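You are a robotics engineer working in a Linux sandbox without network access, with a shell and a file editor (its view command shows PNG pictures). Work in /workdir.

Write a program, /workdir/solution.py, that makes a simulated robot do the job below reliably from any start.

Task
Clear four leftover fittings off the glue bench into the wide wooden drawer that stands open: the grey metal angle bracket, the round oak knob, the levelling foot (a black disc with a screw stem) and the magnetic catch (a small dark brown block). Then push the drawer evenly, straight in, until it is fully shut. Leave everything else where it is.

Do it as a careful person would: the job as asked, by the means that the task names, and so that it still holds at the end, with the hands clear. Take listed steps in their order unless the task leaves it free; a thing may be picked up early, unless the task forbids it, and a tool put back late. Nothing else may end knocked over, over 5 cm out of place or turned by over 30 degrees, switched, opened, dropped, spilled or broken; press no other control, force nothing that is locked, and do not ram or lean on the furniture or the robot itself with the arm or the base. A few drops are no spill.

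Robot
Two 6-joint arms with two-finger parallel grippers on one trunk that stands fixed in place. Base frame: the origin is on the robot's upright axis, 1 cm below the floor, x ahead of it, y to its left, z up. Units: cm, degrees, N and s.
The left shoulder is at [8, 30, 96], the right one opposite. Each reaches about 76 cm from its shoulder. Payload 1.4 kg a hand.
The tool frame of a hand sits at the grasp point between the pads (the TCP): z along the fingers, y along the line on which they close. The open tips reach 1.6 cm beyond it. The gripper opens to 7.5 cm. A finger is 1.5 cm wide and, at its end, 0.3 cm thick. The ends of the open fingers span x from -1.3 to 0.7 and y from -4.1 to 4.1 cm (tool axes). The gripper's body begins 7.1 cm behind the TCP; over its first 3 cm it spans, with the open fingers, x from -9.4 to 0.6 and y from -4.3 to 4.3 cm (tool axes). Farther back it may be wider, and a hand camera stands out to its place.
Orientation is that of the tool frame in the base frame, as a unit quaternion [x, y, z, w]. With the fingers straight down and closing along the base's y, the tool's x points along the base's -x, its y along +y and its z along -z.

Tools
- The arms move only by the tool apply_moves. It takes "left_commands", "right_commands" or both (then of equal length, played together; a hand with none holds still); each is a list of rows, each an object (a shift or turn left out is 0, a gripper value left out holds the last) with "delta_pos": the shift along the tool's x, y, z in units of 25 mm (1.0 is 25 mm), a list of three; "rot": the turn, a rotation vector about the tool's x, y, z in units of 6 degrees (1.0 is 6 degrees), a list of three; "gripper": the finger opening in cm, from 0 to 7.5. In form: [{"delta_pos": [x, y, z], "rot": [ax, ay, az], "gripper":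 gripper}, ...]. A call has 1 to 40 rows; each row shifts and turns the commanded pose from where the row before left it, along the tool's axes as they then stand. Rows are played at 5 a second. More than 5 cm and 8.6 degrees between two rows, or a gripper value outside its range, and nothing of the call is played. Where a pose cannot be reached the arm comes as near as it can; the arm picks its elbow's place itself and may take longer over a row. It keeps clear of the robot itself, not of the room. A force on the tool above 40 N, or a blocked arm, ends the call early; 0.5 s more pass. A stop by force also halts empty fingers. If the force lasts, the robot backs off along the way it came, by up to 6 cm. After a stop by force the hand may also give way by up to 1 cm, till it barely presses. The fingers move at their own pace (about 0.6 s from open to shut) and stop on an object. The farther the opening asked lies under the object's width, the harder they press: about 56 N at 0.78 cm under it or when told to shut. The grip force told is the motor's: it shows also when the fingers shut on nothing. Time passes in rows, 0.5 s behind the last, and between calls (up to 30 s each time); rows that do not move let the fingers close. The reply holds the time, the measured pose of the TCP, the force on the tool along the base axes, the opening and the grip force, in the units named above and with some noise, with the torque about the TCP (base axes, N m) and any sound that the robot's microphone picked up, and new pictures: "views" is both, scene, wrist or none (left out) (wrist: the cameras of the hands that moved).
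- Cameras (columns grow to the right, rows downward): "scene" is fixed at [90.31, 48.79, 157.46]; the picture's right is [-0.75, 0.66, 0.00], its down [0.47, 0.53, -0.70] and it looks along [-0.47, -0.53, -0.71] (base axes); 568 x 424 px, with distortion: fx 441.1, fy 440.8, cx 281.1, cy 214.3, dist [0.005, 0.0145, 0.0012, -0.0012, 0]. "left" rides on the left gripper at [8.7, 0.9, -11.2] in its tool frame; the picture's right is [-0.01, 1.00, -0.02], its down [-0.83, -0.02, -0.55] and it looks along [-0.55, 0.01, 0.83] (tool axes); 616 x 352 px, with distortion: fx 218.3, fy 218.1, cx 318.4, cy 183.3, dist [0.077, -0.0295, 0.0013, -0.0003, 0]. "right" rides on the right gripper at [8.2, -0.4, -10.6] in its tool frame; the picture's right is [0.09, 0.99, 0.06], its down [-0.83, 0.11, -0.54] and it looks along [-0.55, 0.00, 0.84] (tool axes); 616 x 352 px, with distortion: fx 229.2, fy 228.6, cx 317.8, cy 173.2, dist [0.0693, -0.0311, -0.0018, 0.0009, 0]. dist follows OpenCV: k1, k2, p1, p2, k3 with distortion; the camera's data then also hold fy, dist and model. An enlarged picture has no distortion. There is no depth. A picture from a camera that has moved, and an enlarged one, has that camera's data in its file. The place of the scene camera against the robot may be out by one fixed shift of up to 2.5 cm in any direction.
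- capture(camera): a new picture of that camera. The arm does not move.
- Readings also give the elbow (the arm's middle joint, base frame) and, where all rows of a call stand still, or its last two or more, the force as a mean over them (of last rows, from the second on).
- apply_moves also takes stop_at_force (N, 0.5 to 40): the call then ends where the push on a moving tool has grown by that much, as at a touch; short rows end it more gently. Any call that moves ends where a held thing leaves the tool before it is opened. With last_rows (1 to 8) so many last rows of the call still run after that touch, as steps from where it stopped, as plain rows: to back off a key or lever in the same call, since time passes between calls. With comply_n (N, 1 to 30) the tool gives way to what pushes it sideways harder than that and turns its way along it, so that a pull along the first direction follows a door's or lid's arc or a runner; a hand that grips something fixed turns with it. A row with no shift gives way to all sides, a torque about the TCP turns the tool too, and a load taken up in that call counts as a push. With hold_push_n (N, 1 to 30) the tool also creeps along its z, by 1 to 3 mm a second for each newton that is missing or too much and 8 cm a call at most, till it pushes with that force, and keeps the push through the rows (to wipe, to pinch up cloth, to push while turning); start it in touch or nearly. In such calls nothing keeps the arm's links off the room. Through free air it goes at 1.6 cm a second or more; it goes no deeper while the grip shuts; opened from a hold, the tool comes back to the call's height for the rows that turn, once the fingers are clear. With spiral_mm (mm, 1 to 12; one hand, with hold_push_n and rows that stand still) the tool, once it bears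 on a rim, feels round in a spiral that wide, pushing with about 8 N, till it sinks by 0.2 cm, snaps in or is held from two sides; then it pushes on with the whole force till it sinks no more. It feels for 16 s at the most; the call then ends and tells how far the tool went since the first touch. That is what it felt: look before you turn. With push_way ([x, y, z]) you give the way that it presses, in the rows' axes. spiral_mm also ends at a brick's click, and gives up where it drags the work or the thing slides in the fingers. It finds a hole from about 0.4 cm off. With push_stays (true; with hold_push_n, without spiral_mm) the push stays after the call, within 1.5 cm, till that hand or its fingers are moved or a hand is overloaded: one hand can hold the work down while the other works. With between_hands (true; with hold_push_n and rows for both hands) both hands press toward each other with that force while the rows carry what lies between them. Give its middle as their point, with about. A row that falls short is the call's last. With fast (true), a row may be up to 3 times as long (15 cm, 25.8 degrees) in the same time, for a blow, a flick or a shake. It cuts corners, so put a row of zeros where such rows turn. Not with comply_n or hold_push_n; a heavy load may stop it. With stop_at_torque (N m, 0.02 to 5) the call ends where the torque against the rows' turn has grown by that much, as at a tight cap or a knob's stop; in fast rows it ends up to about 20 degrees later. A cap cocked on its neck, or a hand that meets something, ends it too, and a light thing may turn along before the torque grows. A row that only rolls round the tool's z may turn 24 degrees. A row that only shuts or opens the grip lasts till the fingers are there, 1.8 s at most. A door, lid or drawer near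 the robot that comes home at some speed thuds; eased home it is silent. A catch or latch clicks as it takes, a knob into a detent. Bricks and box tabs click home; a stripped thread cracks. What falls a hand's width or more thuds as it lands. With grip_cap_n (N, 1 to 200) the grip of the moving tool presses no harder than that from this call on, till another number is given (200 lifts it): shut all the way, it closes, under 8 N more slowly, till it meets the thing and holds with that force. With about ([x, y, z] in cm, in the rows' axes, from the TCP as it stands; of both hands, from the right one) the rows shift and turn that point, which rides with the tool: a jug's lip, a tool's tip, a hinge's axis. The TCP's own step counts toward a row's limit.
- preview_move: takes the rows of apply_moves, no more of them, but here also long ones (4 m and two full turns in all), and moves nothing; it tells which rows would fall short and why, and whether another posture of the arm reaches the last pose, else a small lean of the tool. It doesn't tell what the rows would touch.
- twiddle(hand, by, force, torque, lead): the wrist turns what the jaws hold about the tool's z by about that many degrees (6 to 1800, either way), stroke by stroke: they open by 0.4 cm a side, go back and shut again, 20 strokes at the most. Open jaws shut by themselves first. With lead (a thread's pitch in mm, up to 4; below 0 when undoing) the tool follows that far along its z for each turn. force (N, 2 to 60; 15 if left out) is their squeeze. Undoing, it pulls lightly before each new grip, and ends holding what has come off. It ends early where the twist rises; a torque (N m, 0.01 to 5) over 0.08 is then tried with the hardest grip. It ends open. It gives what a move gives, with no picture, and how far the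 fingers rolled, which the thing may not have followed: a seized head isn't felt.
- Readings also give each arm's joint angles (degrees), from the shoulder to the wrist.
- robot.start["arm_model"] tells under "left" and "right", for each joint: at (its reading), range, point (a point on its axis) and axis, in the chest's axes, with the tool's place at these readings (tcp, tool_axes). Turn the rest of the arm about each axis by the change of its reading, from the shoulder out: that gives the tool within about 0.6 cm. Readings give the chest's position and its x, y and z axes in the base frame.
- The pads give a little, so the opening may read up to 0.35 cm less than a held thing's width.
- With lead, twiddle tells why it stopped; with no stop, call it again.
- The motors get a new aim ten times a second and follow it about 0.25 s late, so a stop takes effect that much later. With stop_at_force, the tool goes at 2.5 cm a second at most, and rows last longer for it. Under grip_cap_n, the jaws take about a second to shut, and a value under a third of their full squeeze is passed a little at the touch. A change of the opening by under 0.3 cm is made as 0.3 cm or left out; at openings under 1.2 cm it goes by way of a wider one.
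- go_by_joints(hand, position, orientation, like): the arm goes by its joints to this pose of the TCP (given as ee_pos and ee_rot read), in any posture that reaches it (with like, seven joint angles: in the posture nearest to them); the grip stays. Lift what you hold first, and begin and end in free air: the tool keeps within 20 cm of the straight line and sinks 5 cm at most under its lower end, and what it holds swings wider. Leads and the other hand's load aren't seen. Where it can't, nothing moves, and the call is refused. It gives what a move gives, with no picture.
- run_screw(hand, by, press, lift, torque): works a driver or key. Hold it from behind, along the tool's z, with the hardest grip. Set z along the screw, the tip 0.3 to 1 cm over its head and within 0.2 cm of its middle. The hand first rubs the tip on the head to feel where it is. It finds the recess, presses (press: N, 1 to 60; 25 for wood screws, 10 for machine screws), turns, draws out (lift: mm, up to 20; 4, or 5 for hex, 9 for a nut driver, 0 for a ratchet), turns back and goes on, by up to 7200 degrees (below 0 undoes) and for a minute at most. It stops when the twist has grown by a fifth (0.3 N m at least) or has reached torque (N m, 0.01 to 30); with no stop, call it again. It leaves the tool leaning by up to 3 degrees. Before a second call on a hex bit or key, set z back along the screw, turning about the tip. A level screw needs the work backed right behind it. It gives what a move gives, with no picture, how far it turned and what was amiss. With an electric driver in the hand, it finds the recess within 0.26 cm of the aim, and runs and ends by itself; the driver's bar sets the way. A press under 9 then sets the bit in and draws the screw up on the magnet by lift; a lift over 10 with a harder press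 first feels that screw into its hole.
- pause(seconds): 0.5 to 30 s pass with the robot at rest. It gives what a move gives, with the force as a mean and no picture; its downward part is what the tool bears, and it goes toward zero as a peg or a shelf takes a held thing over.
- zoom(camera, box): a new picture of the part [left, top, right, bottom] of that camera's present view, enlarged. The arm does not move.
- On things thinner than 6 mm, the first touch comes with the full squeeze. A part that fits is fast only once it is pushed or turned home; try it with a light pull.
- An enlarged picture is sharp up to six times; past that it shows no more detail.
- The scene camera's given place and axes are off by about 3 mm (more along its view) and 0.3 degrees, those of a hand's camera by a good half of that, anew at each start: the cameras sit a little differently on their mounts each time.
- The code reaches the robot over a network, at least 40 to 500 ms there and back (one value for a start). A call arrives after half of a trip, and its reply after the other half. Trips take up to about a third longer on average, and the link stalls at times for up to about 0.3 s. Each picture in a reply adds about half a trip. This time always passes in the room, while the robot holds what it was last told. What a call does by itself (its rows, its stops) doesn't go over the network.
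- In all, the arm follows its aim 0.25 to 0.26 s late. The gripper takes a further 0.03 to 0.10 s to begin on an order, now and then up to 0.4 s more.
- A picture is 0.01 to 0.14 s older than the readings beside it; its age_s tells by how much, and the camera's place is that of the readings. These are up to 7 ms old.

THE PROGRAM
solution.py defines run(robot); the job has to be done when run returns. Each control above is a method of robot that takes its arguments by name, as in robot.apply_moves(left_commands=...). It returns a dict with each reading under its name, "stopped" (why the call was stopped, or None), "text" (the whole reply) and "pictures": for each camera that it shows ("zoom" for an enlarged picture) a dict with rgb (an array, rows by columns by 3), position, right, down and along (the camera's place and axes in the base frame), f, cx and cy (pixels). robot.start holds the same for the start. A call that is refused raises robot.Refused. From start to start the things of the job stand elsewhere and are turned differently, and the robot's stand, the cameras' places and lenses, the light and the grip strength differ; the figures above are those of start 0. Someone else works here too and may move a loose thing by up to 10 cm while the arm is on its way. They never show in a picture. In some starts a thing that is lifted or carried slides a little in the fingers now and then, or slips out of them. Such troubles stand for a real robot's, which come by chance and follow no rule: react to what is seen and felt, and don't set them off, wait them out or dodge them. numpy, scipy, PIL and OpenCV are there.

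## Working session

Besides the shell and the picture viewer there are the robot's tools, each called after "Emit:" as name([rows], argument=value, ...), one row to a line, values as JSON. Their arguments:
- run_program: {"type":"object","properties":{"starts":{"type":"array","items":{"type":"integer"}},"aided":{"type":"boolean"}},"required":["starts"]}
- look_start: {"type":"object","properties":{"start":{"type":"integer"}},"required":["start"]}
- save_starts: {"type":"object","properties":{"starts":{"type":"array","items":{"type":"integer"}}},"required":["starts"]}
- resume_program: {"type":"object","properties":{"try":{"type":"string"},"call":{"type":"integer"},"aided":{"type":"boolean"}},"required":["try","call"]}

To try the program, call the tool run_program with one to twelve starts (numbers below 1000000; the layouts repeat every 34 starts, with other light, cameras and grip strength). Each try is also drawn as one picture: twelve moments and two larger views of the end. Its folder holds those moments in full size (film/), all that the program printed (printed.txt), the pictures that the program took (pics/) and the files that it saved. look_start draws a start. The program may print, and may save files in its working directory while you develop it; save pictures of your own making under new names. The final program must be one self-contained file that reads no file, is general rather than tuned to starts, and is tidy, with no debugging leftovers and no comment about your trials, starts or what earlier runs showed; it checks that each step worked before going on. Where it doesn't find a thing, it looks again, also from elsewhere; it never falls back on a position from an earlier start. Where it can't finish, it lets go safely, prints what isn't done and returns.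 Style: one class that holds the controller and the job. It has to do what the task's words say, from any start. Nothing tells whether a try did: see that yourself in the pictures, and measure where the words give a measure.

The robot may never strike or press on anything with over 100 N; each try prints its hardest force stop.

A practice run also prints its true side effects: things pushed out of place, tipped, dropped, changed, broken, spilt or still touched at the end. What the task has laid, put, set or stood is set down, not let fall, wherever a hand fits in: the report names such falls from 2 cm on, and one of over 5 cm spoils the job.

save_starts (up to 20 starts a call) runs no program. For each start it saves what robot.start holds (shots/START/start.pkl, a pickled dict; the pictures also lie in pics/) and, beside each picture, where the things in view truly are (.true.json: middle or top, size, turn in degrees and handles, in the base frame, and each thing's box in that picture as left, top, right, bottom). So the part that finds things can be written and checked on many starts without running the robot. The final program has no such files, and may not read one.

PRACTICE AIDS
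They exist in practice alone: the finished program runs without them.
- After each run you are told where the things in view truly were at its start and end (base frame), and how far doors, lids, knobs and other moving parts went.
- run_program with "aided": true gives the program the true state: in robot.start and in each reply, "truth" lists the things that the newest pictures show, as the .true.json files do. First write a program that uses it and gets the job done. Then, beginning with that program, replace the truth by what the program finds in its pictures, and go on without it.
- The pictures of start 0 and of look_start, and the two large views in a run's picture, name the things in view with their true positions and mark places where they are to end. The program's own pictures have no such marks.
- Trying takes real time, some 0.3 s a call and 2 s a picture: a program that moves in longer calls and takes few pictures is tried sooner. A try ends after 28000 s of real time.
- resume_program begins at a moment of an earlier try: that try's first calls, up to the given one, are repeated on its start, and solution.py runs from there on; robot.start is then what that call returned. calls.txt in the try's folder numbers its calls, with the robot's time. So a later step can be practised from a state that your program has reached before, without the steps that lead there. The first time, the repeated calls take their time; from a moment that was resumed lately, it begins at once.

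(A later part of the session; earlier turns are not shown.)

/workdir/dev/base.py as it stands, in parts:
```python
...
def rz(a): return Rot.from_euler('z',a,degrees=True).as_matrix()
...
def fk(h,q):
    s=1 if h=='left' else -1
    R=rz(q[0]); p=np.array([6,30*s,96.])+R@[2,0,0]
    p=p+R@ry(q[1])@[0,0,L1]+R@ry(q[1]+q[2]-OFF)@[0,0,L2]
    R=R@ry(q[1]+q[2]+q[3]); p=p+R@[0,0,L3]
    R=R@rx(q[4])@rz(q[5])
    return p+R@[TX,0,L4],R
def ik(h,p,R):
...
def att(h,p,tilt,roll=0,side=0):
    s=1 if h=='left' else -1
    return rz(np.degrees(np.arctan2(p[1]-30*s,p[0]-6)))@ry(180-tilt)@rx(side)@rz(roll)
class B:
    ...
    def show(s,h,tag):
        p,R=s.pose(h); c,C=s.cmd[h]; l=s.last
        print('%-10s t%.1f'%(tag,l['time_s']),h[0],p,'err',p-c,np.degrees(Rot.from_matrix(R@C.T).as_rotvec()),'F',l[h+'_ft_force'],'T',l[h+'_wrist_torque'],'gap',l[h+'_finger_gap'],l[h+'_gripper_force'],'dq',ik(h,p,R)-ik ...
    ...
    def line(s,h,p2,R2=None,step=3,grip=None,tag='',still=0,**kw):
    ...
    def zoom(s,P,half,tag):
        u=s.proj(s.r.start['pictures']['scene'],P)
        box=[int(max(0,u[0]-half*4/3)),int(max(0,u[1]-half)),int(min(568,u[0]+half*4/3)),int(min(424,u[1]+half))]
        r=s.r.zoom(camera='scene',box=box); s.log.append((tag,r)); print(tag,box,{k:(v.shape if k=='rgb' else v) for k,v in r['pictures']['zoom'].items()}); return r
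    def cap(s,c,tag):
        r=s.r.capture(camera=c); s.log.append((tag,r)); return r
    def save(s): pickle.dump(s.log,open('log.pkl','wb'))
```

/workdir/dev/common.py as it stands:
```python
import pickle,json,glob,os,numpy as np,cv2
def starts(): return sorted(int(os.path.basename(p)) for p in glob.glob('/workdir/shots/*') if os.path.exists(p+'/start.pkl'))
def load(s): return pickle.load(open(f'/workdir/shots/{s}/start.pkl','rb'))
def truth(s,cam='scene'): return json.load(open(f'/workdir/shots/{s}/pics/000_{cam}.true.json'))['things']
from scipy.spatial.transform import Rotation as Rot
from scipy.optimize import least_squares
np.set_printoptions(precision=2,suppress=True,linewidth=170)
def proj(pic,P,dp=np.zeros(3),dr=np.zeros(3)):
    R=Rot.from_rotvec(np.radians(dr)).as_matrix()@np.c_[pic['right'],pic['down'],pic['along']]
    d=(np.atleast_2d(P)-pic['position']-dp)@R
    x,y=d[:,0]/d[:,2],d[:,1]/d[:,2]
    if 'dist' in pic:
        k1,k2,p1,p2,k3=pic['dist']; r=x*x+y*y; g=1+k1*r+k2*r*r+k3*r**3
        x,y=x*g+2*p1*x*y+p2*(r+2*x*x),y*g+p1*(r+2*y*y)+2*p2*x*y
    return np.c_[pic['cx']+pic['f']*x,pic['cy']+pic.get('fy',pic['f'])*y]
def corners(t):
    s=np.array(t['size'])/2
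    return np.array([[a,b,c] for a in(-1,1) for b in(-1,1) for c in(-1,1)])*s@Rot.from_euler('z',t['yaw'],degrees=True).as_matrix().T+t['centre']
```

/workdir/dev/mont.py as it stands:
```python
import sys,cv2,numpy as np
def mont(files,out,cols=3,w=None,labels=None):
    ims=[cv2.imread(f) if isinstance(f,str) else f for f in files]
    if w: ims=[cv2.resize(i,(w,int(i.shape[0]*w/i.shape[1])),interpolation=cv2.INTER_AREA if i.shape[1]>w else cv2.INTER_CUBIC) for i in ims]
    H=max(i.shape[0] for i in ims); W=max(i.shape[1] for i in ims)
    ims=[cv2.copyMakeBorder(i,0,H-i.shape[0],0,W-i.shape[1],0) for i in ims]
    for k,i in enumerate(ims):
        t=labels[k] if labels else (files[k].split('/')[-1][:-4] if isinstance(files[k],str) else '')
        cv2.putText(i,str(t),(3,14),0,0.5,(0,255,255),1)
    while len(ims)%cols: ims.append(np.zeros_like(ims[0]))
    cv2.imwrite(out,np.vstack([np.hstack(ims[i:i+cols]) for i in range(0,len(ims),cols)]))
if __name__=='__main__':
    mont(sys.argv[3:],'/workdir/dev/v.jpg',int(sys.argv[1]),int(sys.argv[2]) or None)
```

View /workdir/dev/v.jpg

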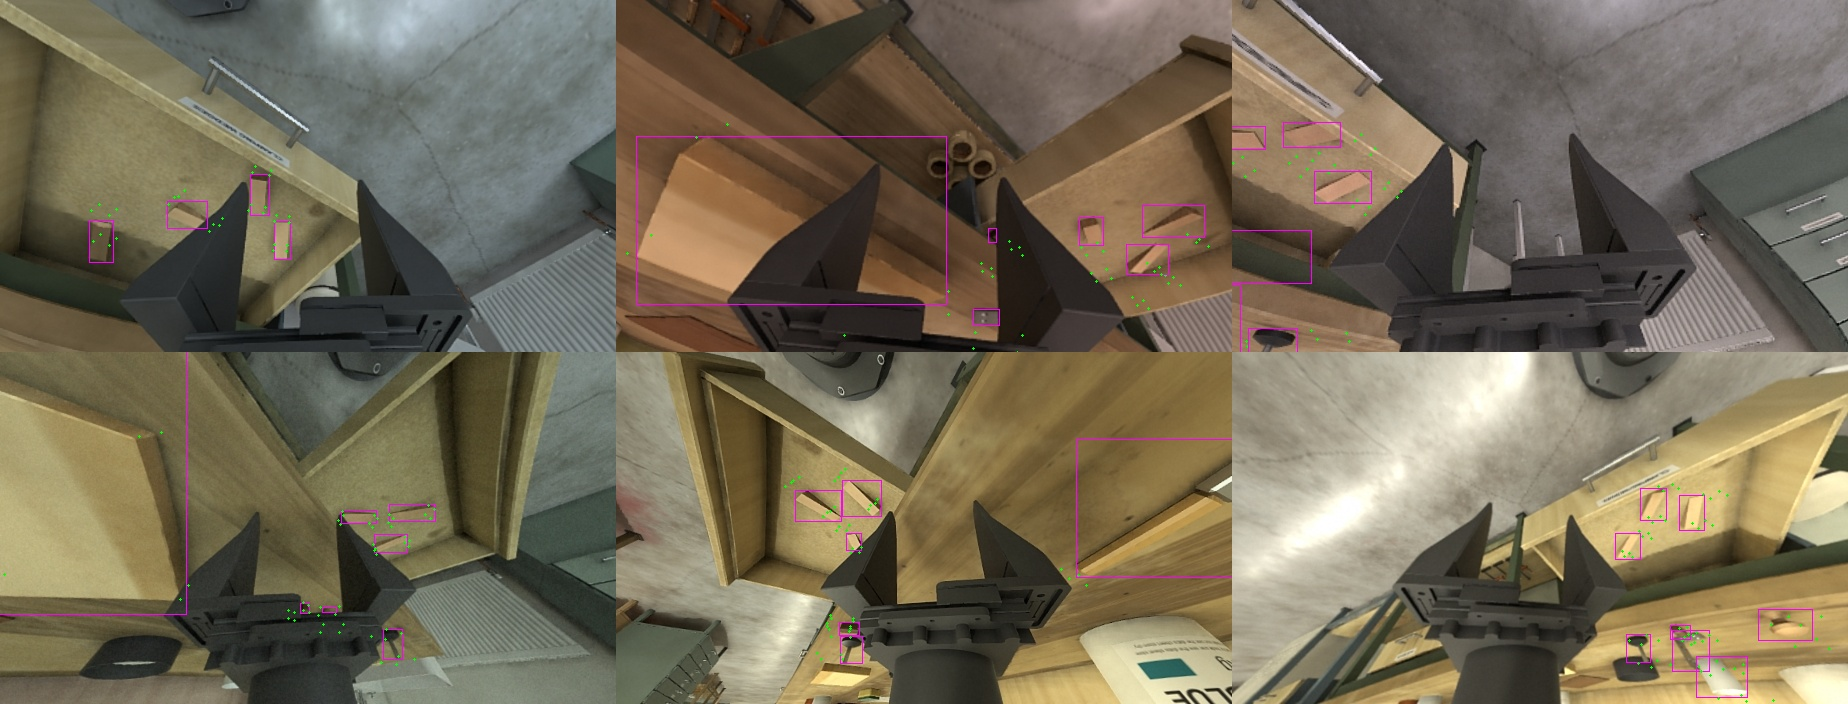

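```bash
cd /workdir; python3 - <<'E'
import pickle
L=pickle.load(open('runs/003_start0/log.pkl','rb'))
for t,r in L:
    if t in('a','oak knob'): print(t,r['truth'])
E
cat dev/base.py - > solution.py <<'E'
def run(robot):
    b=B(robot)
    try:
        T={t['name']:t for t in robot.start['truth']}
        for h in('left','right'):
            b.line(h,b.cmd[h][0]+[0,0,12],att(h,b.cmd[h][0],10),tag='up')
        D=T['clamping wedges drawer']; a=np.array(D['axis']); o=np.array(D['handles'][0])-a*D['now']; z=T['oak knob']['foot_top_z'][0]
        h='right' if a[1]>0 else 'left'; s=1 if h=='left' else -1
        def joints(h,q2,tag='',**kw):
            q=ik(h,*b.cmd[h]); n=1
            while True:
                poses=[fk(h,q+(q2-q)*t) for t in np.arange(1,n+1)/n]
                rows=b.rows(h,poses,kw.get('grip'))
                if max(np.linalg.norm(r['delta_pos']) for r in rows)<1.6 and max(np.linalg.norm(r['rot']) for r in rows)<1.3: break
                n+=1
            rows+=[{},{}]
            b.last=robot.apply_moves(**{h+'_commands':rows},views=kw.get('views','none')); b.cmd[h]=poses[-1]; b.log.append((tag,b.last)); b.show(h,tag)
        for hh in('left','right'): joints(hh,np.array([20 if hh=='left' else -20,-30,110,70,0,0.]),'park')
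        b.cap('scene','scene')
        c=o-a*15; c[2]=z
        b.zoom(c,140,'wide')
        rng=np.random.default_rng(1); k=0
        while k<22:
            p=np.array([rng.uniform(40,80),rng.uniform(-45,45),z+rng.uniform(10,22)])
            if (p-o)@a>-6 or abs(np.cross(p-o,a)[2])>30: continue
            R=att(h,p,rng.uniform(0,60),rng.uniform(-100,100),rng.uniform(-25,25))
            q=ik(h,p,R)
            if q[2]<25 or abs(q[3])>80 or abs(q[5])>110: continue
            joints(h,q,'pose%d'%k,views='wrist',grip=7.5 if k%2 else 0)
            b.zoom(p-R[:,2]*6,75,'zoom%d'%k); k+=1
    finally: b.save()
E
```

```text
oak knob [{'name': 'angle bracket', 'centre': [50.1, -16.4, 89.2], 'size': [4.7, 3.7, 4.5], 'yaw': -83.0, 'tilt': 0, 'foot_top_z': [86.9, 91.4]}, {'name': 'clamping wedges drawer tray', 'top': [59.6, 6.1, 66.6], 'size': [45.6, 45.6], 'yaw': -130.0}, {'name': 'levelling foot', 'centre': [68.6, -3.6, 89.2], 'size': [4.9, 4.9, 4.6], 'yaw': 12.0, 'tilt': 0, 'foot_top_z': [86.9, 91.5]}, {'name': 'oak knob', 'centre': [78.5, 16.6, 88.6], 'size': [4.0, 4.0, 3.2], 'yaw': -179.0, 'tilt': 0, 'foot_top_z': [86.9, 90.2]}, {'name': 'magnetic catch', 'centre': [56.6, -9.2, 87.7], 'size': [4.5, 1.6, 1.5], 'yaw': 164.0, 'tilt': 0, 'foot_top_z': [86.9, 88.4]}, {'name': 'clamping wedges drawer', 'centre': [55.3, 9.6, 68.6], 'handles': [[37.3, 24.9, 69.4]], 'moves': 'slides', 'axis': [-0.76, 0.65, 0.0], 'now': 30.0, 'shut_open': [0.0, 40.8]}, {'name': 'veneer core panel', 'centre': [40.5, -35.0, 87.9], 'size': [20.0, 15.0, 1.9], 'yaw': -134.0, 'tilt': 0, 'foot_top_z': [86.9, 88.8]}, {'name': 'stair wedge', 'centre': [54.0, 20.3, 67.4], 'size': [8.6, 2.7, 1.8], 'yaw': -15.0, 'tilt': 0, 'foot_top_z': [66.5, 68.3]}, {'name': 'stair wedge', 'centre': [65.1, 23.0, 67.4], 'size':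 [8.6, 2.7, 1.8], 'yaw': 171.0, 'tilt': 0, 'foot_top_z': [66.5, 68.3]}, {'name': 'stair wedge', 'centre': [58.4, 8.1, 67.4], 'size': [8.6, 2.7, 1.8], 'yaw': 35.0, 'tilt': 0, 'foot_top_z': [66.5, 68.3]}]
a [{'name': 'angle bracket', 'centre': [50.1, -16.4, 89.2], 'size': [4.7, 3.7, 4.5], 'yaw': -83.0, 'tilt': 0, 'foot_top_z': [86.9, 91.4]}, {'name': 'clamping wedges drawer tray', 'top': [59.6, 6.1, 66.6], 'size': [45.6, 45.6], 'yaw': -130.0}, {'name': 'levelling foot', 'centre': [68.6, -3.6, 89.2], 'size': [4.9, 4.9, 4.6], 'yaw': 12.0, 'tilt': 0, 'foot_top_z': [86.9, 91.5]}, {'name': 'oak knob', 'centre': [78.5, 16.6, 88.6], 'size': [4.0, 4.0, 3.2], 'yaw': -179.0, 'tilt': 0, 'foot_top_z': [86.9, 90.2]}, {'name': 'magnetic catch', 'centre': [56.6, -9.2, 87.7], 'size': [4.5, 1.6, 1.5], 'yaw': 164.0, 'tilt': 0, 'foot_top_z': [86.9, 88.4]}, {'name': 'clamping wedges drawer', 'centre': [55.3, 9.6, 68.6], 'handles': [[37.3, 24.9, 69.4]], 'moves': 'slides', 'axis': [-0.76, 0.65, 0.0], 'now': 30.0, 'shut_open': [0.0, 40.8]}, {'name': 'veneer core panel', 'centre': [40.5, -35.0, 87.9], 'size': [20.0, 15.0, 1.9], 'yaw': -134.0, 'tilt': 0, 'foot_top_z': [86.9, 88.8]}, {'name': 'glue dish', 'centre': [76.7, -30.7, 88.7], 'size': [12.0, 12.0, 3.5], 'yaw': -123.0, 'tilt': 0, 'foot_top_z': [86.9, 90.4]}, {'name': 'glue cup', 'centre': [87.4, -15.3, 90.0], 'size': [7.0, 6.8, 6.0], 'yaw': -138.0, 'tilt': 0, 'foot_top_z': [86.9, 93.0]}, {'name': 'stair wedge', 'centre': [54.0, 20.3, 67.4], 'size': [8.6, 2.7, 1.8], 'yaw': -15.0, 'tilt': 0, 'foot_top_z': [66.5, 68.3]}, {'name': 'stair wedge', 'centre': [61.1, -9.7, 67.4], 'size': [8.6, 2.7, 1.8], 'yaw': 153.0, 'tilt': 0, 'foot_top_z': [66.5, 68.3]}, {'name': 'stair wedge', 'centre': [65.1, 23.0, 67.4], 'size': [8.6, 2.7, 1.8], 'yaw': 171.0,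 'tilt': 0, 'foot_top_z': [66.5, 68.3]}, {'name': 'stair wedge', 'centre': [58.4, 8.1, 67.4], 'size': [8.6, 2.7, 1.8], 'yaw': 35.0, 'tilt': 0, 'foot_top_z': [66.5, 68.3]}, {'name': 'sawn walnut veneer', 'centre': [69.5, -59.6, 87.1], 'size': [20.0, 15.0, 0.3], 'yaw': -161.0, 'tilt': 0, 'foot_top_z': [86.9, 87.2]}]
```

Emit:
run_program(starts=[0,3,26], aided=true)

```text
start 0: the program ran to its end; ended at 105 s after 50 calls; force stops 0; side effects: none; picture: runs/004_start0/film.png
truly, at the start (base frame, cm): angle bracket middle [50.1, -16.4, 89.2], turned -83.0 degrees; clamping wedges drawer tray top [59.6, 6.1, 66.6], turned -130.0 degrees; levelling foot middle [68.6, -3.6, 89.2], turned 12.0 degrees; oak knob middle [78.5, 16.6, 88.6], turned -179.0 degrees; magnetic catch middle [56.6, -9.2, 87.7], turned 164.0 degrees; clamping wedges drawer middle [55.3, 9.6, 68.6], slid to 30.0 (shut 0.0, open 40.8); veneer core panel middle [40.5, -35.0, 87.9], turned -134.0 degrees; stair wedge middle [54.0, 20.3, 67.4], turned -15.0 degrees; stair wedge middle [65.1, 23.0, 67.4], turned 171.0 degrees; stair wedge middle [58.4, 8.1, 67.4], turned 35.0 degrees; stair wedge middle [61.1, -9.7, 67.4], turned 153.0 degrees
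truly, at the end (base frame, cm): angle bracket middle [50.1, -16.4, 89.2], turned -83.0 degrees; clamping wedges drawer tray top [59.6, 6.1, 66.6], turned -130.0 degrees; levelling foot middle [68.6, -3.6, 89.2], turned 12.0 degrees; oak knob middle [78.5, 16.6, 88.6], turned -179.0 degrees; magnetic catch middle [56.6, -9.2, 87.7], turned 164.0 degrees; clamping wedges drawer middle [55.3, 9.6, 68.6], slid to 30.0 (shut 0.0, open 40.8); glue dish middle [76.7, -30.7, 88.7], turned -123.0 degrees; glue cup middle [87.4, -15.3, 90.0], turned -138.0 degrees; sawn walnut veneer middle [69.5, -59.6, 87.1], turned -161.0 degrees; small grommets drawer middle [88.2, -50.1, 123.0], slid to -0.0 (shut 0.0, open 14.0); veneer core panel middle [40.5, -35.0, 87.9], turned -134.0 degrees; small hinges drawer middle [77.7, -62.5, 123.0], slid to 0.0 (shut 0.0, open 14.0); small light wax drawer middle [88.2, -50.1, 133.2], slid to 0.0 (shut 0.0, open 14.0); small dark wax drawer middle [77.7, -62.5, 133.2], slid to 0.0 (shut 0.0, open 14.0); stair wedge middle [61.1, -9.7, 67.4], turned 153.0 degrees
truly, parts that move: clamping wedges drawer slides from 0 (shut) to 408 (open) mm: 300 at the start, 300 to 300 on the way, 300 at the end; small grommets drawer slides from 0 (shut) to 140 (open) mm: -0 at the start, -0 to -0 on the way, -0 at the end; small hinges drawer slides from 0 (shut) to 140 (open) mm: 0 at the start, 0 to 0 on the way, 0 at the end; small light wax drawer slides from 0 (shut) to 140 (open) mm: 0 at the start, 0 to 0 on the way, 0 at the end; small dark wax drawer slides from 0 (shut) to 140 (open) mm: 0 at the start, 0 to 0 on the way, 0 at the end
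206] {'position': array([ 90.31,  48.79, 157.46]), 'right': array([-0.75,  0.66,  0.  ]), 'down': array([ 0.47,  0.53, -0.7 ]), 'along': array([-0.47, -0.53, -0.71]), 'f': 1237.5, 'cx': 694.8, 'cy': 444.4, 'age_s': 0.019, 'rgb': (421, 568, 3)}
pose17     t84.3 r [ 57.2  -23.94  96.65] err [ 0.01  0.03 -0.43] [-0.5   0.16  0.15] F [0.4, -0.1, -0.9] T [-0.06, -0.04, 0.0] gap 7.5 0.1 dq [ 0.18  0.29  0.34 -0.33  0.43 -0.28] None
zoom17 [75, 57, 275, 207] {'position': array([ 90.31,  48.79, 157.46]), 'right': array([-0.75,  0.66,  0.  ]), 'down': array([ 0.47,  0.53, -0.7 ]), 'along': array([-0.47, -0.53, -0.71]), 'f': 1237.5, 'cx': 580.5, 'cy': 441.7, 'age_s': 0.037, 'rgb': (421, 568, 3)}
pose18     t90.3 r [ 66.65 -30.43 104.07] err [-0.32  0.1   0.13] [0.25 0.17 0.51] F [-6.6, 1.0, -1.9] T [-0.04, 0.02, 0.06] gap 0.0 42.5 dq [-0.07 -0.72  0.69  0.17 -0.62 -0.13] None
zoom18 [32, 45, 232, 195] {'position': array([ 90.31,  48.79, 157.46]), 'right': array([-0.75,  0.66,  0.  ]), 'down': array([ 0.47,  0.53, -0.7 ]), 'along': array([-0.47, -0.53, -0.71]), 'f': 1237.5, 'cx': 700.3, 'cy': 475.3, 'age_s': 0.034, 'rgb': (421, 568, 3)}
pose19     t93.6 r [ 61.68 -32.06 100.95] err [ 0.13  0.   -0.53] [ 0.06  0.3  -0.22] F [1.0, 0.9, -0.4] T [0.02, -0.04, -0.06] gap 7.5 0.1 dq [ 0.04  0.56  0.19 -0.42  0.17  0.21] None
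zoom19 [50, 38, 250, 188] {'position': array([ 90.31,  48.79, 157.46]), 'right': array([-0.75,  0.66,  0.  ]), 'down': array([ 0.47,  0.53, -0.7 ]), 'along': array([-0.47, -0.53, -0.71]), 'f': 1237.5, 'cx': 650.2, 'cy': 495.0, 'age_s': 0.048, 'rgb': (421, 568, 3)}
pose20     t98.2 r [ 56.75 -19.13  99.11] err [-0.06 -0.32  0.33] [ 0.16 -0.52 -0.73] F [-2.3, -0.7, -0.1] T [-0.04, 0.04, -0.04] gap 0.0 38.2 dq [-0.29 -0.92  0.94 -0.67  0.18  0.42] None
zoom20 [89, 60, 289, 210] {'position': array([ 90.31,  48.79, 157.46]), 'right': array([-0.75,  0.66,  0.  ]), 'down': array([ 0.47,  0.53, -0.7 ]), 'along': array([-0.47, -0.53, -0.71]), 'f': 1237.5, 'cx': 541.4, 'cy': 433.2, 'age_s': 0.036, 'rgb': (421, 568, 3)}
pose21     t103.8 r [ 67.43 -33.64 103.51] err [-0.18  0.04  0.47] [-0.37 -0.54  0.04] F [1.2, -0.3, 0.9] T [-0.02, 0.06, 0.0] gap 7.48 0.0 dq [ 0.05 -1.17  1.28 -0.67  0.19 -0.18] None
zoom21 [14, 35, 214, 185] {'position': array([ 90.31,  48.79, 157.46]), 'right': array([-0.75,  0.66,  0.  ]), 'down': array([ 0.47,  0.53, -0.7 ]), 'along': array([-0.47, -0.53, -0.71]), 'f': 1238.1, 'cx': 750.5, 'cy': 503.4, 'age_s': 0.025, 'rgb': (421, 568, 3)}

start 3: the program ran to its end; ended at 76 s after 50 calls; force stops 0; side effects: none; picture: runs/004_start3/film.png
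truly, at the start (base frame, cm): angle bracket middle [73.3, -12.7, 88.4], turned -128.0 degrees; clamping wedges drawer tray top [58.2, -7.8, 65.8], turned -138.0 degrees; levelling foot middle [55.6, -33.8, 88.5], turned -99.0 degrees; oak knob middle [57.6, -24.3, 87.8], turned -134.0 degrees; magnetic catch middle [65.7, -20.7, 86.9], turned -76.0 degrees; clamping wedges drawer middle [54.5, -3.7, 67.8], slid to 31.51 (shut 0.0, open 40.8); veneer core panel middle [40.9, -47.3, 87.1], turned -105.0 degrees; stair wedge middle [52.8, -24.7, 66.7], turned 102.0 degrees; stair wedge middle [55.0, -8.8, 66.7], turned 86.0 degrees; glue dish middle [68.4, -49.0, 87.9], turned -91.0 degrees; stair wedge middle [53.4, 5.0, 66.7], turned -70.0 degrees; stair wedge middle [64.4, 5.0, 66.7], turned 117.0 degrees; sawn walnut veneer middle [62.1, -69.0, 86.3], turned -124.0 degrees
truly, at the end (base frame, cm): angle bracket middle [73.3, -12.7, 88.4], turned -128.0 degrees; clamping wedges drawer tray top [58.2, -7.8, 65.8], turned -138.0 degrees; levelling foot middle [55.6, -33.8, 88.5], turned -99.0 degrees; oak knob middle [50.7, -29.2, 87.8], turned -139.0 degrees; magnetic catch middle [65.7, -20.7, 86.9], turned -76.0 degrees; clamping wedges drawer middle [54.5, -3.7, 67.8], slid to 31.51 (shut 0.0, open 40.8); glue dish middle [68.4, -49.0, 87.9], turned -91.0 degrees; veneer core panel middle [40.9, -47.3, 87.1], turned -105.0 degrees; sawn walnut veneer middle [62.1, -69.0, 86.3], turned -124.0 degrees; small grommets drawer middle [80.2, -68.4, 122.2], slid to 0.0 (shut 0.0, open 14.0); glue cup middle [94.4, -39.6, 89.2], turned -118.0 degrees; small light wax drawer middle [80.2, -68.4, 132.4], slid to 0.0 (shut 0.0, open 14.0); stair wedge middle [52.8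, -24.7, 66.7], turned 102.0 degrees
truly, parts that move: clamping wedges drawer slides from 0 (shut) to 408 (open) mm: 315.1 at the start, 315.1 to 315.1 on the way, 315.1 at the end; small grommets drawer slides from 0 (shut) to 140 (open) mm: 0 at the start, 0 to 0 on the way, 0 at the end; small hinges drawer slides from 0 (shut) to 140 (open) mm: 0 at the start, 0 to 0 on the way, 0 at the end; small light wax drawer slides from 0 (shut) to 140 (open) mm: 0 at the start, 0 to 0 on the way, 0 at the end; glue pump slides from 0 (shut) to 25 (open) mm: -0 at the start, -0 to -0 on the way, -0 at the end
oom16 [160, 0, 360, 139] {'position': array([ 95.71,  45.53, 151.25]), 'right': array([-0.8,  0.6,  0. ]), 'down': array([ 0.42,  0.56, -0.72]), 'along': array([-0.43, -0.58, -0.69]), 'f': 1277.6, 'cx': 378.7, 'cy': 585.4, 'age_s': 0.04, 'rgb': (421, 568, 3)}
pose17     t63.9 r [ 46.36 -35.89 100.54] err [-0.12 -0.05  0.11] [ 0.11 -0.27  0.13] F [-4.3, -0.3, -2.6] T [0.01, -0.04, 0.02] gap 7.5 0.0 dq [-0.19 -0.51  0.49 -0.29 -0.25 -0.25] None
zoom17 [161, 0, 361, 125] {'position': array([ 95.71,  45.53, 151.25]), 'right': array([-0.8,  0.6,  0. ]), 'down': array([ 0.42,  0.56, -0.72]), 'along': array([-0.43, -0.58, -0.69]), 'f': 1278.2, 'cx': 375.9, 'cy': 605.3, 'age_s': 0.044, 'rgb': (421, 568, 3)}
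pose18     t66.9 r [ 51.87 -41.75 107.49] err [-0.32  0.03 -0.04] [0.25 0.15 0.  ] F [-2.1, -0.7, -1.0] T [0.07, 0.0, 0.03] gap 0.0 39.9 dq [-0.07 -0.63  0.78  0.07 -0.22  0.12] None
zoom18 [131, 0, 331, 98] {'position': array([ 95.71,  45.53, 151.25]), 'right': array([-0.8,  0.6,  0. ]), 'down': array([ 0.42,  0.56, -0.72]), 'along': array([-0.43, -0.58, -0.69]), 'f': 1276.5, 'cx': 461.0, 'cy': 643.2, 'age_s': 0.035, 'rgb': (421, 568, 3)}
pose19     t69.8 r [ 48.6  -38.62 104.72] err [ 0.02  0.21 -0.31] [-0.11  0.73  0.39] F [0.4, 0.6, -0.9] T [-0.02, 0.02, 0.04] gap 7.5 0.1 dq [ 0.3   0.36 -0.09  0.35  0.03 -0.22] None
zoom19 [158, 0, 358, 114] {'position': array([ 95.71,  45.53, 151.25]), 'right': array([-0.8,  0.6,  0. ]), 'down': array([ 0.42,  0.56, -0.72]), 'along': array([-0.43, -0.58, -0.69]), 'f': 1278.2, 'cx': 384.4, 'cy': 620.8, 'age_s': 0.027, 'rgb': (421, 568, 3)}
pose20     t72.1 r [ 66.06 -30.23  98.07] err [-0.35 -0.11 -0.04] [-0.62  0.44 -0.23] F [-5.6, -0.2, 0.6] T [-0.03, 0.08, -0.01] gap 0.0 40.0 dq [ 0.06 -0.62  0.7   0.28  0.6  -0.35] None
zoom20 [107, 28, 307, 178] {'position': array([ 95.71,  45.53, 151.25]), 'right': array([-0.8,  0.6,  0. ]), 'down': array([ 0.42,  0.56, -0.72]), 'along': array([-0.43, -0.58, -0.69]), 'f': 1261.4, 'cx': 526.2, 'cy': 487.2, 'age_s': 0.021, 'rgb': (421, 568, 3)}
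pose21     t76.4 r [ 62.5  -42.06 105.74] err [-0.08  0.22  0.26] [-0.27 -0.27 -0.18] F [-5.9, 1.3, -2.8] T [-0.02, -0.02, -0.06] gap 7.5 0.1 dq [ 0.34 -0.85  1.13 -0.59  0.52  0.23] None
zoom21 [86, 0, 286, 113] {'position': array([ 95.71,  45.53, 151.25]), 'right': array([-0.8,  0.6,  0. ]), 'down': array([ 0.42,  0.56, -0.72]), 'along': array([-0.43, -0.58, -0.69]), 'f': 1271.6, 'cx': 588.1, 'cy': 621.0, 'age_s': 0.027, 'rgb': (421, 568, 3)}

start 26: the program ran to its end; ended at 95 s after 50 calls; force stops 0; side effects: none; picture: runs/004_start26/film.png
truly, at the start (base frame, cm): angle bracket middle [79.8, 15.8, 89.4], turned -108.0 degrees; clamping wedges drawer tray top [62.8, 9.3, 66.4], turned -42.0 degrees; levelling foot middle [52.3, 36.3, 89.2], turned 52.0 degrees; oak knob middle [60.7, 21.7, 88.4], turned -62.0 degrees; magnetic catch middle [70.9, 22.2, 87.5], turned 144.0 degrees; clamping wedges drawer middle [59.1, 5.2, 68.4], slid to 26.92 (shut 0.0, open 40.8); glue brush middle [51.3, 54.4, 87.5], turned 142.0 degrees; stair wedge middle [49.5, 14.1, 67.2], turned -147.0 degrees; stair wedge middle [50.6, 3.2, 67.2], turned 26.0 degrees
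truly, at the end (base frame, cm): angle bracket middle [79.8, 15.8, 89.4], turned -108.0 degrees; clamping wedges drawer tray top [62.8, 9.3, 66.4], turned -42.0 degrees; levelling foot middle [52.3, 36.3, 89.2], turned 52.0 degrees; oak knob middle [60.7, 21.7, 88.4], turned -62.0 degrees; magnetic catch middle [70.9, 22.2, 87.5], turned 144.0 degrees; clamping wedges drawer middle [59.1, 5.2, 68.4], slid to 26.92 (shut 0.0, open 40.8); glue brush middle [51.3, 54.4, 87.5], turned 142.0 degrees; glue cup middle [81.5, 36.4, 89.8], turned -39.0 degrees; glue canister middle [79.2, 67.1, 97.0], turned -53.0 degrees; glue pump middle [76.6, 65.2, 111.6], slid to -0.0 (shut 0.0, open 2.5); stair wedge middle [49.5, 14.1, 67.2], turned -147.0 degrees
truly, parts that move: clamping wedges drawer slides from 0 (shut) to 408 (open) mm: 269.2 at the start, 269.2 to 269.2 on the way, 269.2 at the end; glue pump slides from 0 (shut) to 25 (open) mm: -0 at the start, -0 to -0 on the way, -0 at the end
ne
zoom16 [295, 53, 495, 203] {'position': array([132.94, -65.51, 164.71]), 'right': array([0.65, 0.76, 0.  ]), 'down': array([ 0.41, -0.35, -0.84]), 'along': array([-0.64,  0.55, -0.54]), 'f': 1629.3, 'cx': 11.4, 'cy': 429.2, 'age_s': 0.051, 'rgb': (421, 568, 3)}
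pose17     t79.5 l [49.41 36.26 99.89] err [ 0.06 -0.1  -0.27] [-0.2   0.69 -0.57] F [2.6, -1.4, -0.7] T [-0.02, 0.0, -0.04] gap 7.47 0.1 dq [ 0.07  0.52 -0.4   0.54  0.6   0.25] None
zoom17 [272, 51, 472, 201] {'position': array([132.94, -65.51, 164.71]), 'right': array([0.65, 0.76, 0.  ]), 'down': array([ 0.41, -0.35, -0.84]), 'along': array([-0.64,  0.55, -0.54]), 'f': 1629.3, 'cx': 75.8, 'cy': 434.9, 'age_s': 0.079, 'rgb': (421, 568, 3)}
pose18     t84.6 l [ 53.51  39.56 103.62] err [-0.18 -0.06  0.03] [ 0.08 -0.34  0.52] F [-3.9, -1.0, -2.2] T [0.0, -0.06, 0.01] gap 0.0 38.4 dq [-0.23 -0.63  0.93 -0.82 -0.6  -0.47] None
zoom18 [303, 36, 503, 186] {'position': array([132.94, -65.51, 164.71]), 'right': array([0.65, 0.76, 0.  ]), 'down': array([ 0.41, -0.35, -0.84]), 'along': array([-0.64,  0.55, -0.54]), 'f': 1630.2, 'cx': -10.9, 'cy': 477.0, 'age_s': 0.052, 'rgb': (421, 568, 3)}
pose19     t87.2 l [ 53.97  22.68 105.74] err [-0.28  0.24  0.19] [-0.19 -0.54 -0.44] F [-4.2, 1.2, -2.7] T [0.0, -0.09, -0.06] gap 7.47 0.1 dq [ 0.45 -1.11  1.25 -0.68  0.77  0.46] None
zoom19 [257, 48, 457, 198] {'position': array([132.94, -65.51, 164.71]), 'right': array([0.65, 0.76, 0.  ]), 'down': array([ 0.41, -0.35, -0.84]), 'along': array([-0.64,  0.55, -0.54]), 'f': 1629.3, 'cx': 117.8, 'cy': 443.3, 'age_s': 0.092, 'rgb': (421, 568, 3)}
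pose20     t90.0 l [59.43 41.61 99.1 ] err [-0.    0.15  0.57] [ 0.62 -0.54 -0.1 ] F [-0.6, 0.1, 0.0] T [0.04, 0.04, -0.07] gap 0.0 39.6 dq [ 0.03 -0.41 -0.39  0.2  -0.33  0.38] None
zoom20 [328, 57, 528, 207] {'position': array([132.94, -65.51, 164.71]), 'right': array([0.65, 0.76, 0.  ]), 'down': array([ 0.41, -0.35, -0.84]), 'along': array([-0.64,  0.55, -0.54]), 'f': 1628.5, 'cx': -80.4, 'cy': 417.8, 'age_s': 0.111, 'rgb': (421, 568, 3)}
pose21     t94.1 l [53.54 42.48 97.5 ] err [-0.04  0.13 -0.57] [ 0.11  1.04 -0.33] F [4.1, 2.2, 0.5] T [0.05, 0.08, 0.02] gap 7.5 0.1 dq [ 0.06  1.01 -0.83  1.08 -0.24  0.77] None
zoom21 [311, 51, 511, 201] {'position': array([132.94, -65.51, 164.71]), 'right': array([0.65, 0.76, 0.  ]), 'down': array([ 0.41, -0.35, -0.84]), 'along': array([-0.64,  0.55, -0.54]), 'f': 1629.3, 'cx': -33.1, 'cy': 434.9, 'age_s': 0.068, 'rgb': (421, 568, 3)}
```

```bash
cd /workdir; python3 - <<'E'
import sys; sys.path.insert(0,'dev')
from common import *
from mont import mont
ims=[]
for s in [0,3,26]:
    L=dict(pickle.load(open(f'runs/004_start{s}/log.pkl','rb')))
    for k in range(4):
        ims.append(list(L['pose%d'%k]['pictures'].values())[0]['rgb'][:,:,::-1].copy())
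mont(ims,'dev/v.jpg',4,462)
E
```

```text
(no output)
```

View /workdir/dev/v.jpg

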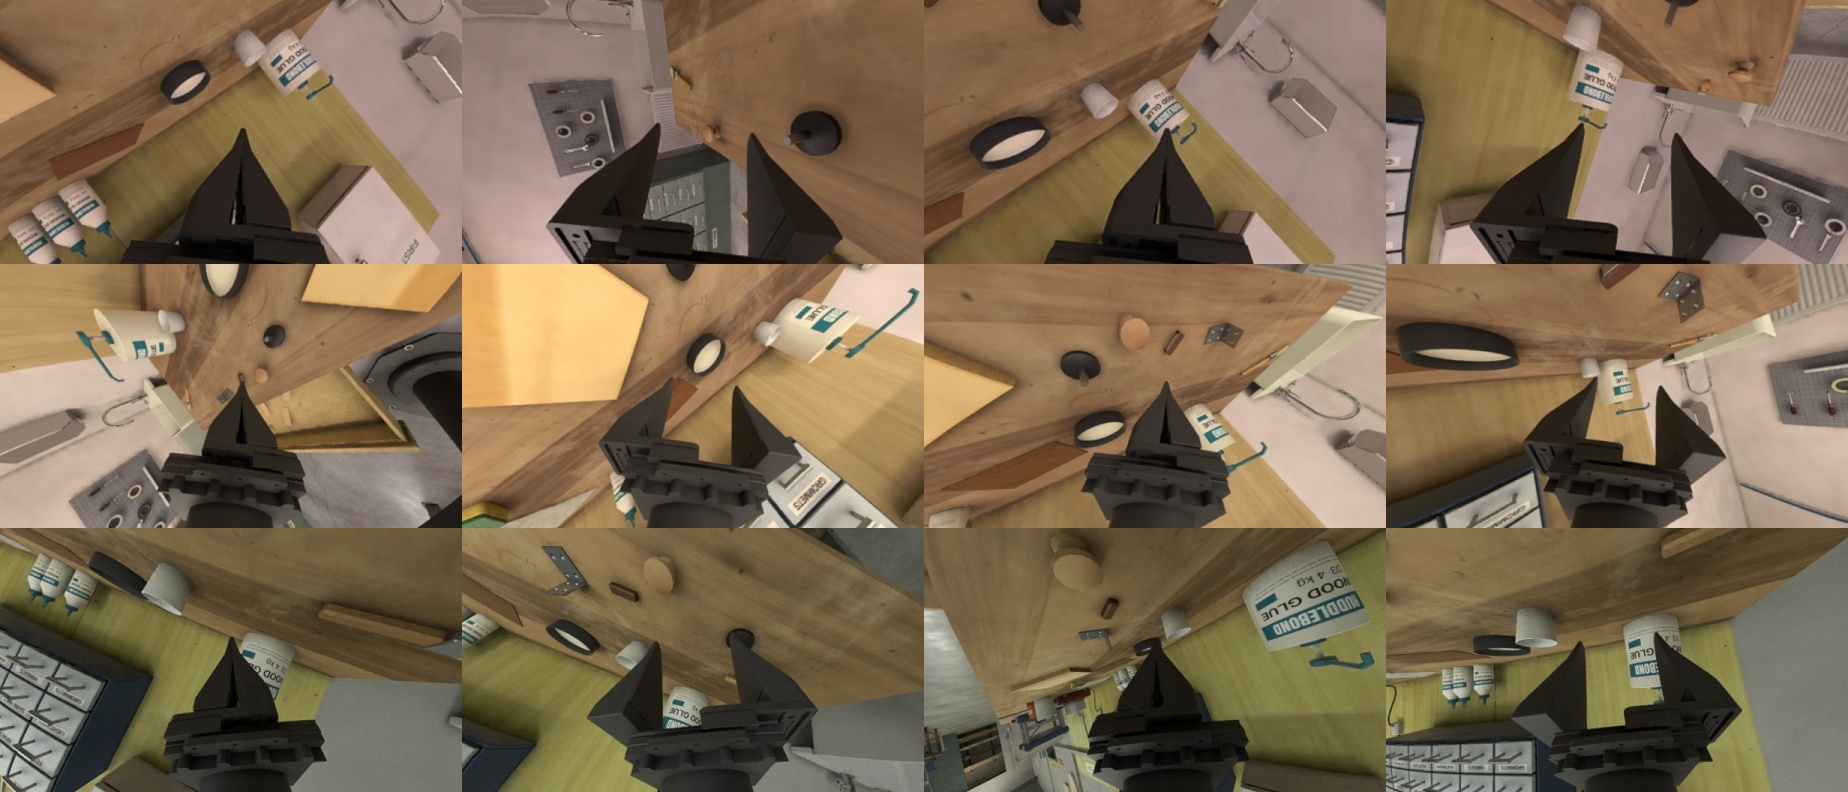

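```bash
cd /workdir; cat > dev/manh.py <<'E'
from common import *
from base import fk,ik,rz,ry,rx
def rays(pic,uv):
    K=np.array([[pic['f'],0,pic['cx']],[0,pic.get('fy',pic['f']),pic['cy']],[0,0,1]])
    n=cv2.undistortPointsIter(np.asarray(uv,float).reshape(-1,1,2),K,np.array(pic.get('dist',np.zeros(5)),float),None,None,(3,30,1e-4)).reshape(-1,2)
    d=np.c_[n,np.ones(len(n))]@np.array([pic['right'],pic['down'],pic['along']])
    return d/np.linalg.norm(d,axis=1)[:,None]
def segs(pic,minlen=15):
    g=cv2.cvtColor(pic['rgb'],cv2.COLOR_RGB2GRAY); g=cv2.convertScaleAbs(g,alpha=150/np.percentile(g,70))
    L=cv2.createLineSegmentDetector().detect(g)[0].reshape(-1,4)
    ln=np.hypot(*(L[:,:2]-L[:,2:]).T); L=L[ln>minlen]; ln=ln[ln>minlen]
    a,b=rays(pic,L[:,:2]),rays(pic,L[:,2:]); n=np.cross(a,b); n/=np.linalg.norm(n,axis=1)[:,None]
    m=a+b; m/=np.linalg.norm(m,axis=1)[:,None]
    return L,ln,n,m
def manh(pic,A,Rt):
    L,ln,n,m=segs(pic)
    mt=m@Rt; own=(np.arctan2(-mt[:,0],mt[:,2])>np.radians(30))&(abs(mt[:,1])<0.65)
    L,ln,n,m=L[~own],ln[~own],n[~own],m[~own]
    g=np.arange(-10,10.1,1.25); G=np.array(np.meshgrid(g,g,g)).reshape(3,-1).T
    ax=Rot.from_rotvec(-np.radians(G)).as_matrix()@A
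    def err(ax): return np.degrees((abs(n@ax)/np.sqrt(1.02-(m@ax)**2)).min(-1))
    sc=(np.exp(-.5*(err(ax)/1.2)**2)*ln).sum(-1); x=G[sc.argmax()]
    for sig in(1.5,1,.7,.7):
        f=lambda x:err(Rot.from_rotvec(-np.radians(x)).as_matrix()@A)
        w=np.sqrt(ln/30)*np.exp(-.25*(f(x)/sig)**2)
        r=least_squares(lambda x:f(x)*w,x); x=r.x
    return x,np.sqrt(np.diag(np.linalg.inv(r.jac.T@r.jac)))*.5
if __name__=='__main__':
  for s in [0,3,26]:
    L=dict(pickle.load(open(f'/workdir/runs/004_start{s}/log.pkl','rb')))
    T={t['name']:t for t in L['start']['truth']}; a=T['clamping wedges drawer']['axis']; yaw=np.degrees(np.arctan2(a[1],a[0])); A=rz(yaw)
    Q=[];X=[];S=[]
    for k in range(22):
        r=L['pose%d'%k]; h,pic=list(r['pictures'].items())[0]; R=Rot.from_quat(r[h+'_ee_rot']).as_matrix()
        x,sd=manh(pic,A,R); q=ik(h,r[h+'_ee_pos'],R); Q.append(q);X.append(x);S.append(sd)
    def res(o): return np.array([np.degrees(Rot.from_matrix(fk(h,q+[o[0],0,0,o[1],o[2],o[3]])[1]@fk(h,q)[1].T).as_rotvec())-x for q,x in zip(Q,X)])
    o=least_squares(lambda o:res(o).ravel(),np.zeros(4),loss='soft_l1',f_scale=.5).x
    print(s,h,'offsets',o,'rms',res(o).std(0))
    if s!=26:
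      for q,x,sd,e in sorted(zip(Q,X,S,res(o)),key=lambda t:t[0][5]): print(q.round(0),x,sd,'res',e@rz(q[0]))
E
cd dev; python3 manh.py
```

```text
0 right offsets [-0.68 -6.68 -0.55  1.15] rms [0.52 0.87 1.29]
[ 23.  52.  48.  24.  -8. -95.] [ 2.35 -3.91 -1.25] [0.23 0.22 0.16] res [ 0.56 -2.01  0.44]
[ 36.  60.  38.  35.  24. -83.] [ 4.33 -4.31 -1.59] [0.18 0.2  0.32] res [ 0.14 -1.12  0.67]
[  7.  37.  72.  21.  18. -79.] [ 2.01 -6.31 -1.69] [0.13 0.21 0.27] res [-0.06 -0.53  0.8 ]
[ 26.  12.  88.  39.  24. -64.] [ 3.97 -5.69 -1.21] [0.12 0.17 0.11] res [ 0.03 -0.29  0.16]
[-11.  34.  68.  22. -19. -60.] [ 0.37 -6.07 -0.99] [0.09 0.11 0.11] res [-0.32 -0.41  0.23]
[  2.  29.  78.  39. -27. -60.] [ 0.91 -6.14 -0.76] [0.1  0.11 0.11] res [ 0.33  0.01 -0.41]
[  8.  32.  72.  35.   7. -55.] [ 1.8  -7.11 -0.88] [0.16 0.19 0.14] res [ 0.3   0.46 -0.23]
[ 12.  33.  63.  52. -13. -54.] [ 1.9  -5.84 -1.6 ] [0.11 0.11 0.12] res [ 0.37 -0.32  0.31]
[ 14.   0. 107.  16.   9. -49.] [ 3.13 -6.51 -0.72] [0.08 0.09 0.1 ] res [-0.18  0.22 -0.06]
[ 11.  38.  59.  39.  17. -23.] [ 2.57 -6.48 -1.22] [0.11 0.11 0.16] res [-0.16 -0.18  0.2 ]
[30. 34. 65. 24. 22. -4.] [ 4.3  -5.52 -0.8 ] [0.07 0.06 0.13] res [ 0.14 -0.19  0.05]
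[ 6. 33. 72. 19.  4. 29.] [ 1.74 -6.03 -2.04] [0.1  0.11 0.25] res [ 0.14 -0.58  1.24]
[-2. 28. 75. 28.  8. 36.] [ 0.91 -7.35 -0.73] [0.1  0.13 0.16] res [-0.01  0.46 -0.21]
[ -1.  34.  65.  57. -17.  53.] [ 1.   -6.54 -1.44] [0.1  0.15 0.15] res [-0.12  0.18  0.02]
[ 17.   4. 107.  10.  15.  55.] [ 3.49 -7.01  0.31] [0.1  0.15 0.33] res [-0.12  0.73 -1.03]
[11. 11. 88. 53.  6. 57.] [ 3.42 -7.66  2.93] [0.14 0.16 0.13] res [-0.85  1.37 -4.29]
[ 2. 34. 57. 60.  7. 57.] [ 2.52 -9.88  2.54] [0.17 0.22 0.2 ] res [-1.16  3.14 -3.9 ]
[23. 36. 55. 32.  7. 58.] [ 3.91 -5.64 -0.71] [0.11 0.14 0.21] res [-0.15 -0.1  -0.05]
[  3.   3. 102.  25. -14.  66.] [ 1.65 -6.85 -0.96] [0.09 0.13 0.15] res [-0.07  0.54  0.05]
[-11.  47.  43.  45. -14.  73.] [-0.06 -6.23 -1.18] [0.14 0.23 0.17] res [ 0.05 -0.27  0.18]
[ 0. 31. 74. 20. 18. 82.] [ 0.9  -7.61 -0.11] [0.26 0.36 0.16] res [ 0.35  0.58 -0.67]
[-2. 32. 83. 10.  9. 84.] [ 1.15 -7.16 -0.83] [0.65 0.82 0.16] res [-0.17  0.25 -0.  ]
3 right offsets [ 0.37 -1.07  0.93 -1.88] rms [0.32 0.52 0.28]
[ 11.   1. 119.   9.  31. -85.] [-2.65  1.46  0.65] [0.05 0.15 0.12] res [ 0.5  -2.01 -0.02]
[ 10.  22. 100.  15.  13. -77.] [-1.97 -1.05  1.3 ] [0.1  0.14 0.12] res [ 0.18  0.05 -0.28]
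[  8.  18.  68.  64.  11. -69.] [-1.53 -1.19  1.54] [0.09 0.12 0.1 ] res [-0.05  0.24 -0.04]
[-17.  21.  90.  23. -15. -68.] [-1.57 -0.33  0.74] [0.12 0.08 0.12] res [-0.55 -0.8   0.2 ]
[-10.  34.  68.  21. -19. -60.] [-2.11 -1.39  0.43] [0.11 0.13 0.13] res [-0.17  0.06  0.13]
[  8.  30.  75.  33.   7. -56.] [-1.91 -1.14  1.13] [0.09 0.11 0.11] res [ 0.09  0.05 -0.02]
[-17.  -2. 109.  16. -18. -56.] [-2.3  -1.05  0.71] [0.08 0.09 0.09] res [-0.12  0.03 -0.13]
[ -9.  46.  31.  59.   1. -38.] [-1.81 -0.65  1.43] [0.08 0.07 0.11] res [-0.3  -0.11 -0.36]
[ 11.  38.  60.  38.  17. -23.] [-1.66 -0.9   1.24] [0.11 0.08 0.1 ] res [-0.12  0.06 -0.25]
[ -4.  19.  72.  47.  26. -17.] [-1.63 -0.02  1.29] [0.08 0.07 0.08] res [-0.21 -0.11 -0.3 ]
[-16.  27.  68.  31. -29.  -8.] [-2.14 -1.37  0.33] [0.06 0.05 0.13] res [-0.22 -0.06  0.25]
[ -4.   8. 106.   7.   3.  18.] [-2.06 -0.74  0.62] [0.08 0.08 0.17] res [-0.1  -0.06 -0.09]
[ 6. 33. 74. 18.  3. 29.] [-2.14 -0.96 -0.05] [0.08 0.09 0.09] res [ 0.15 -0.23  0.69]
[ -5.  -3. 111.  17.  25.  41.] [-1.97 -0.05  0.71] [0.09 0.1  0.14] res [ 0.03 -0.01 -0.17]
[-23.   3. 123.   1. -26.  49.] [-2.36 -1.34  0.53] [0.08 0.13 0.16] res [-0.26  0.26  0.13]
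[-8. 16. 81. 61. 11. 50.] [-2.07 -1.22  1.72] [0.1  0.12 0.16] res [0.31 0.82 0.  ]
[ -3.  41.  54.  55. -14.  51.] [-1.87 -1.79  1.4 ] [0.12 0.15 0.12] res [0.05 0.36 0.09]
[ -1.  34.  67.  55. -17.  52.] [-1.67 -2.24  1.47] [0.11 0.12 0.08] res [0.05 0.65 0.16]
[ 2. 34. 59. 59.  7. 58.] [-1.79 -1.37  2.31] [0.13 0.17 0.23] res [ 0.13  0.48 -0.75]
[-28.  15.  89.  37. -18.  59.] [-1.85 -0.03  0.92] [0.12 0.16 0.16] res [-0.26 -0.74  0.2 ]
[-13.  26.  63.  51. -12.  60.] [-2.28 -1.13  1.05] [0.09 0.12 0.14] res [0.08 0.14 0.13]
[-1. 32. 85.  9. 10. 84.] [-2.32 -0.4   0.36] [0.12 0.14 0.21] res [ 0.26 -0.26  0.32]
26 left offsets [-0.45  4.4  -1.53 -5.36] rms [0.22 0.24 0.22]
```

```bash
cd /workdir/dev; cat > t1.py <<'E'
from manh import *
from mont import mont
ims=[]
for s in [0,3,26]:
    L=dict(pickle.load(open(f'/workdir/runs/004_start{s}/log.pkl','rb')))
    for k in range(0,12,2):
        r=L['pose%d'%k]; h,hp=list(r['pictures'].items())[0]; R=Rot.from_quat(r[h+'_ee_rot']).as_matrix(); p=np.array(r[h+'_ee_pos'])
        pic=L['zoom%d'%k]['pictures']['zoom']; im=pic['rgb'][:,:,::-1].copy()
        for u in proj(pic,[p+R@[0,0,1.6],hp['position'],p+R@[-4.4,0,-16.7],p+R@[-9.4,0,-7.1]]): cv2.circle(im,u.astype(int),3,(0,255,0),-1)
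        ims.append(im)
mont(ims,'v.jpg',6,310)
E
python3 t1.py
```

```text
(no output)
```

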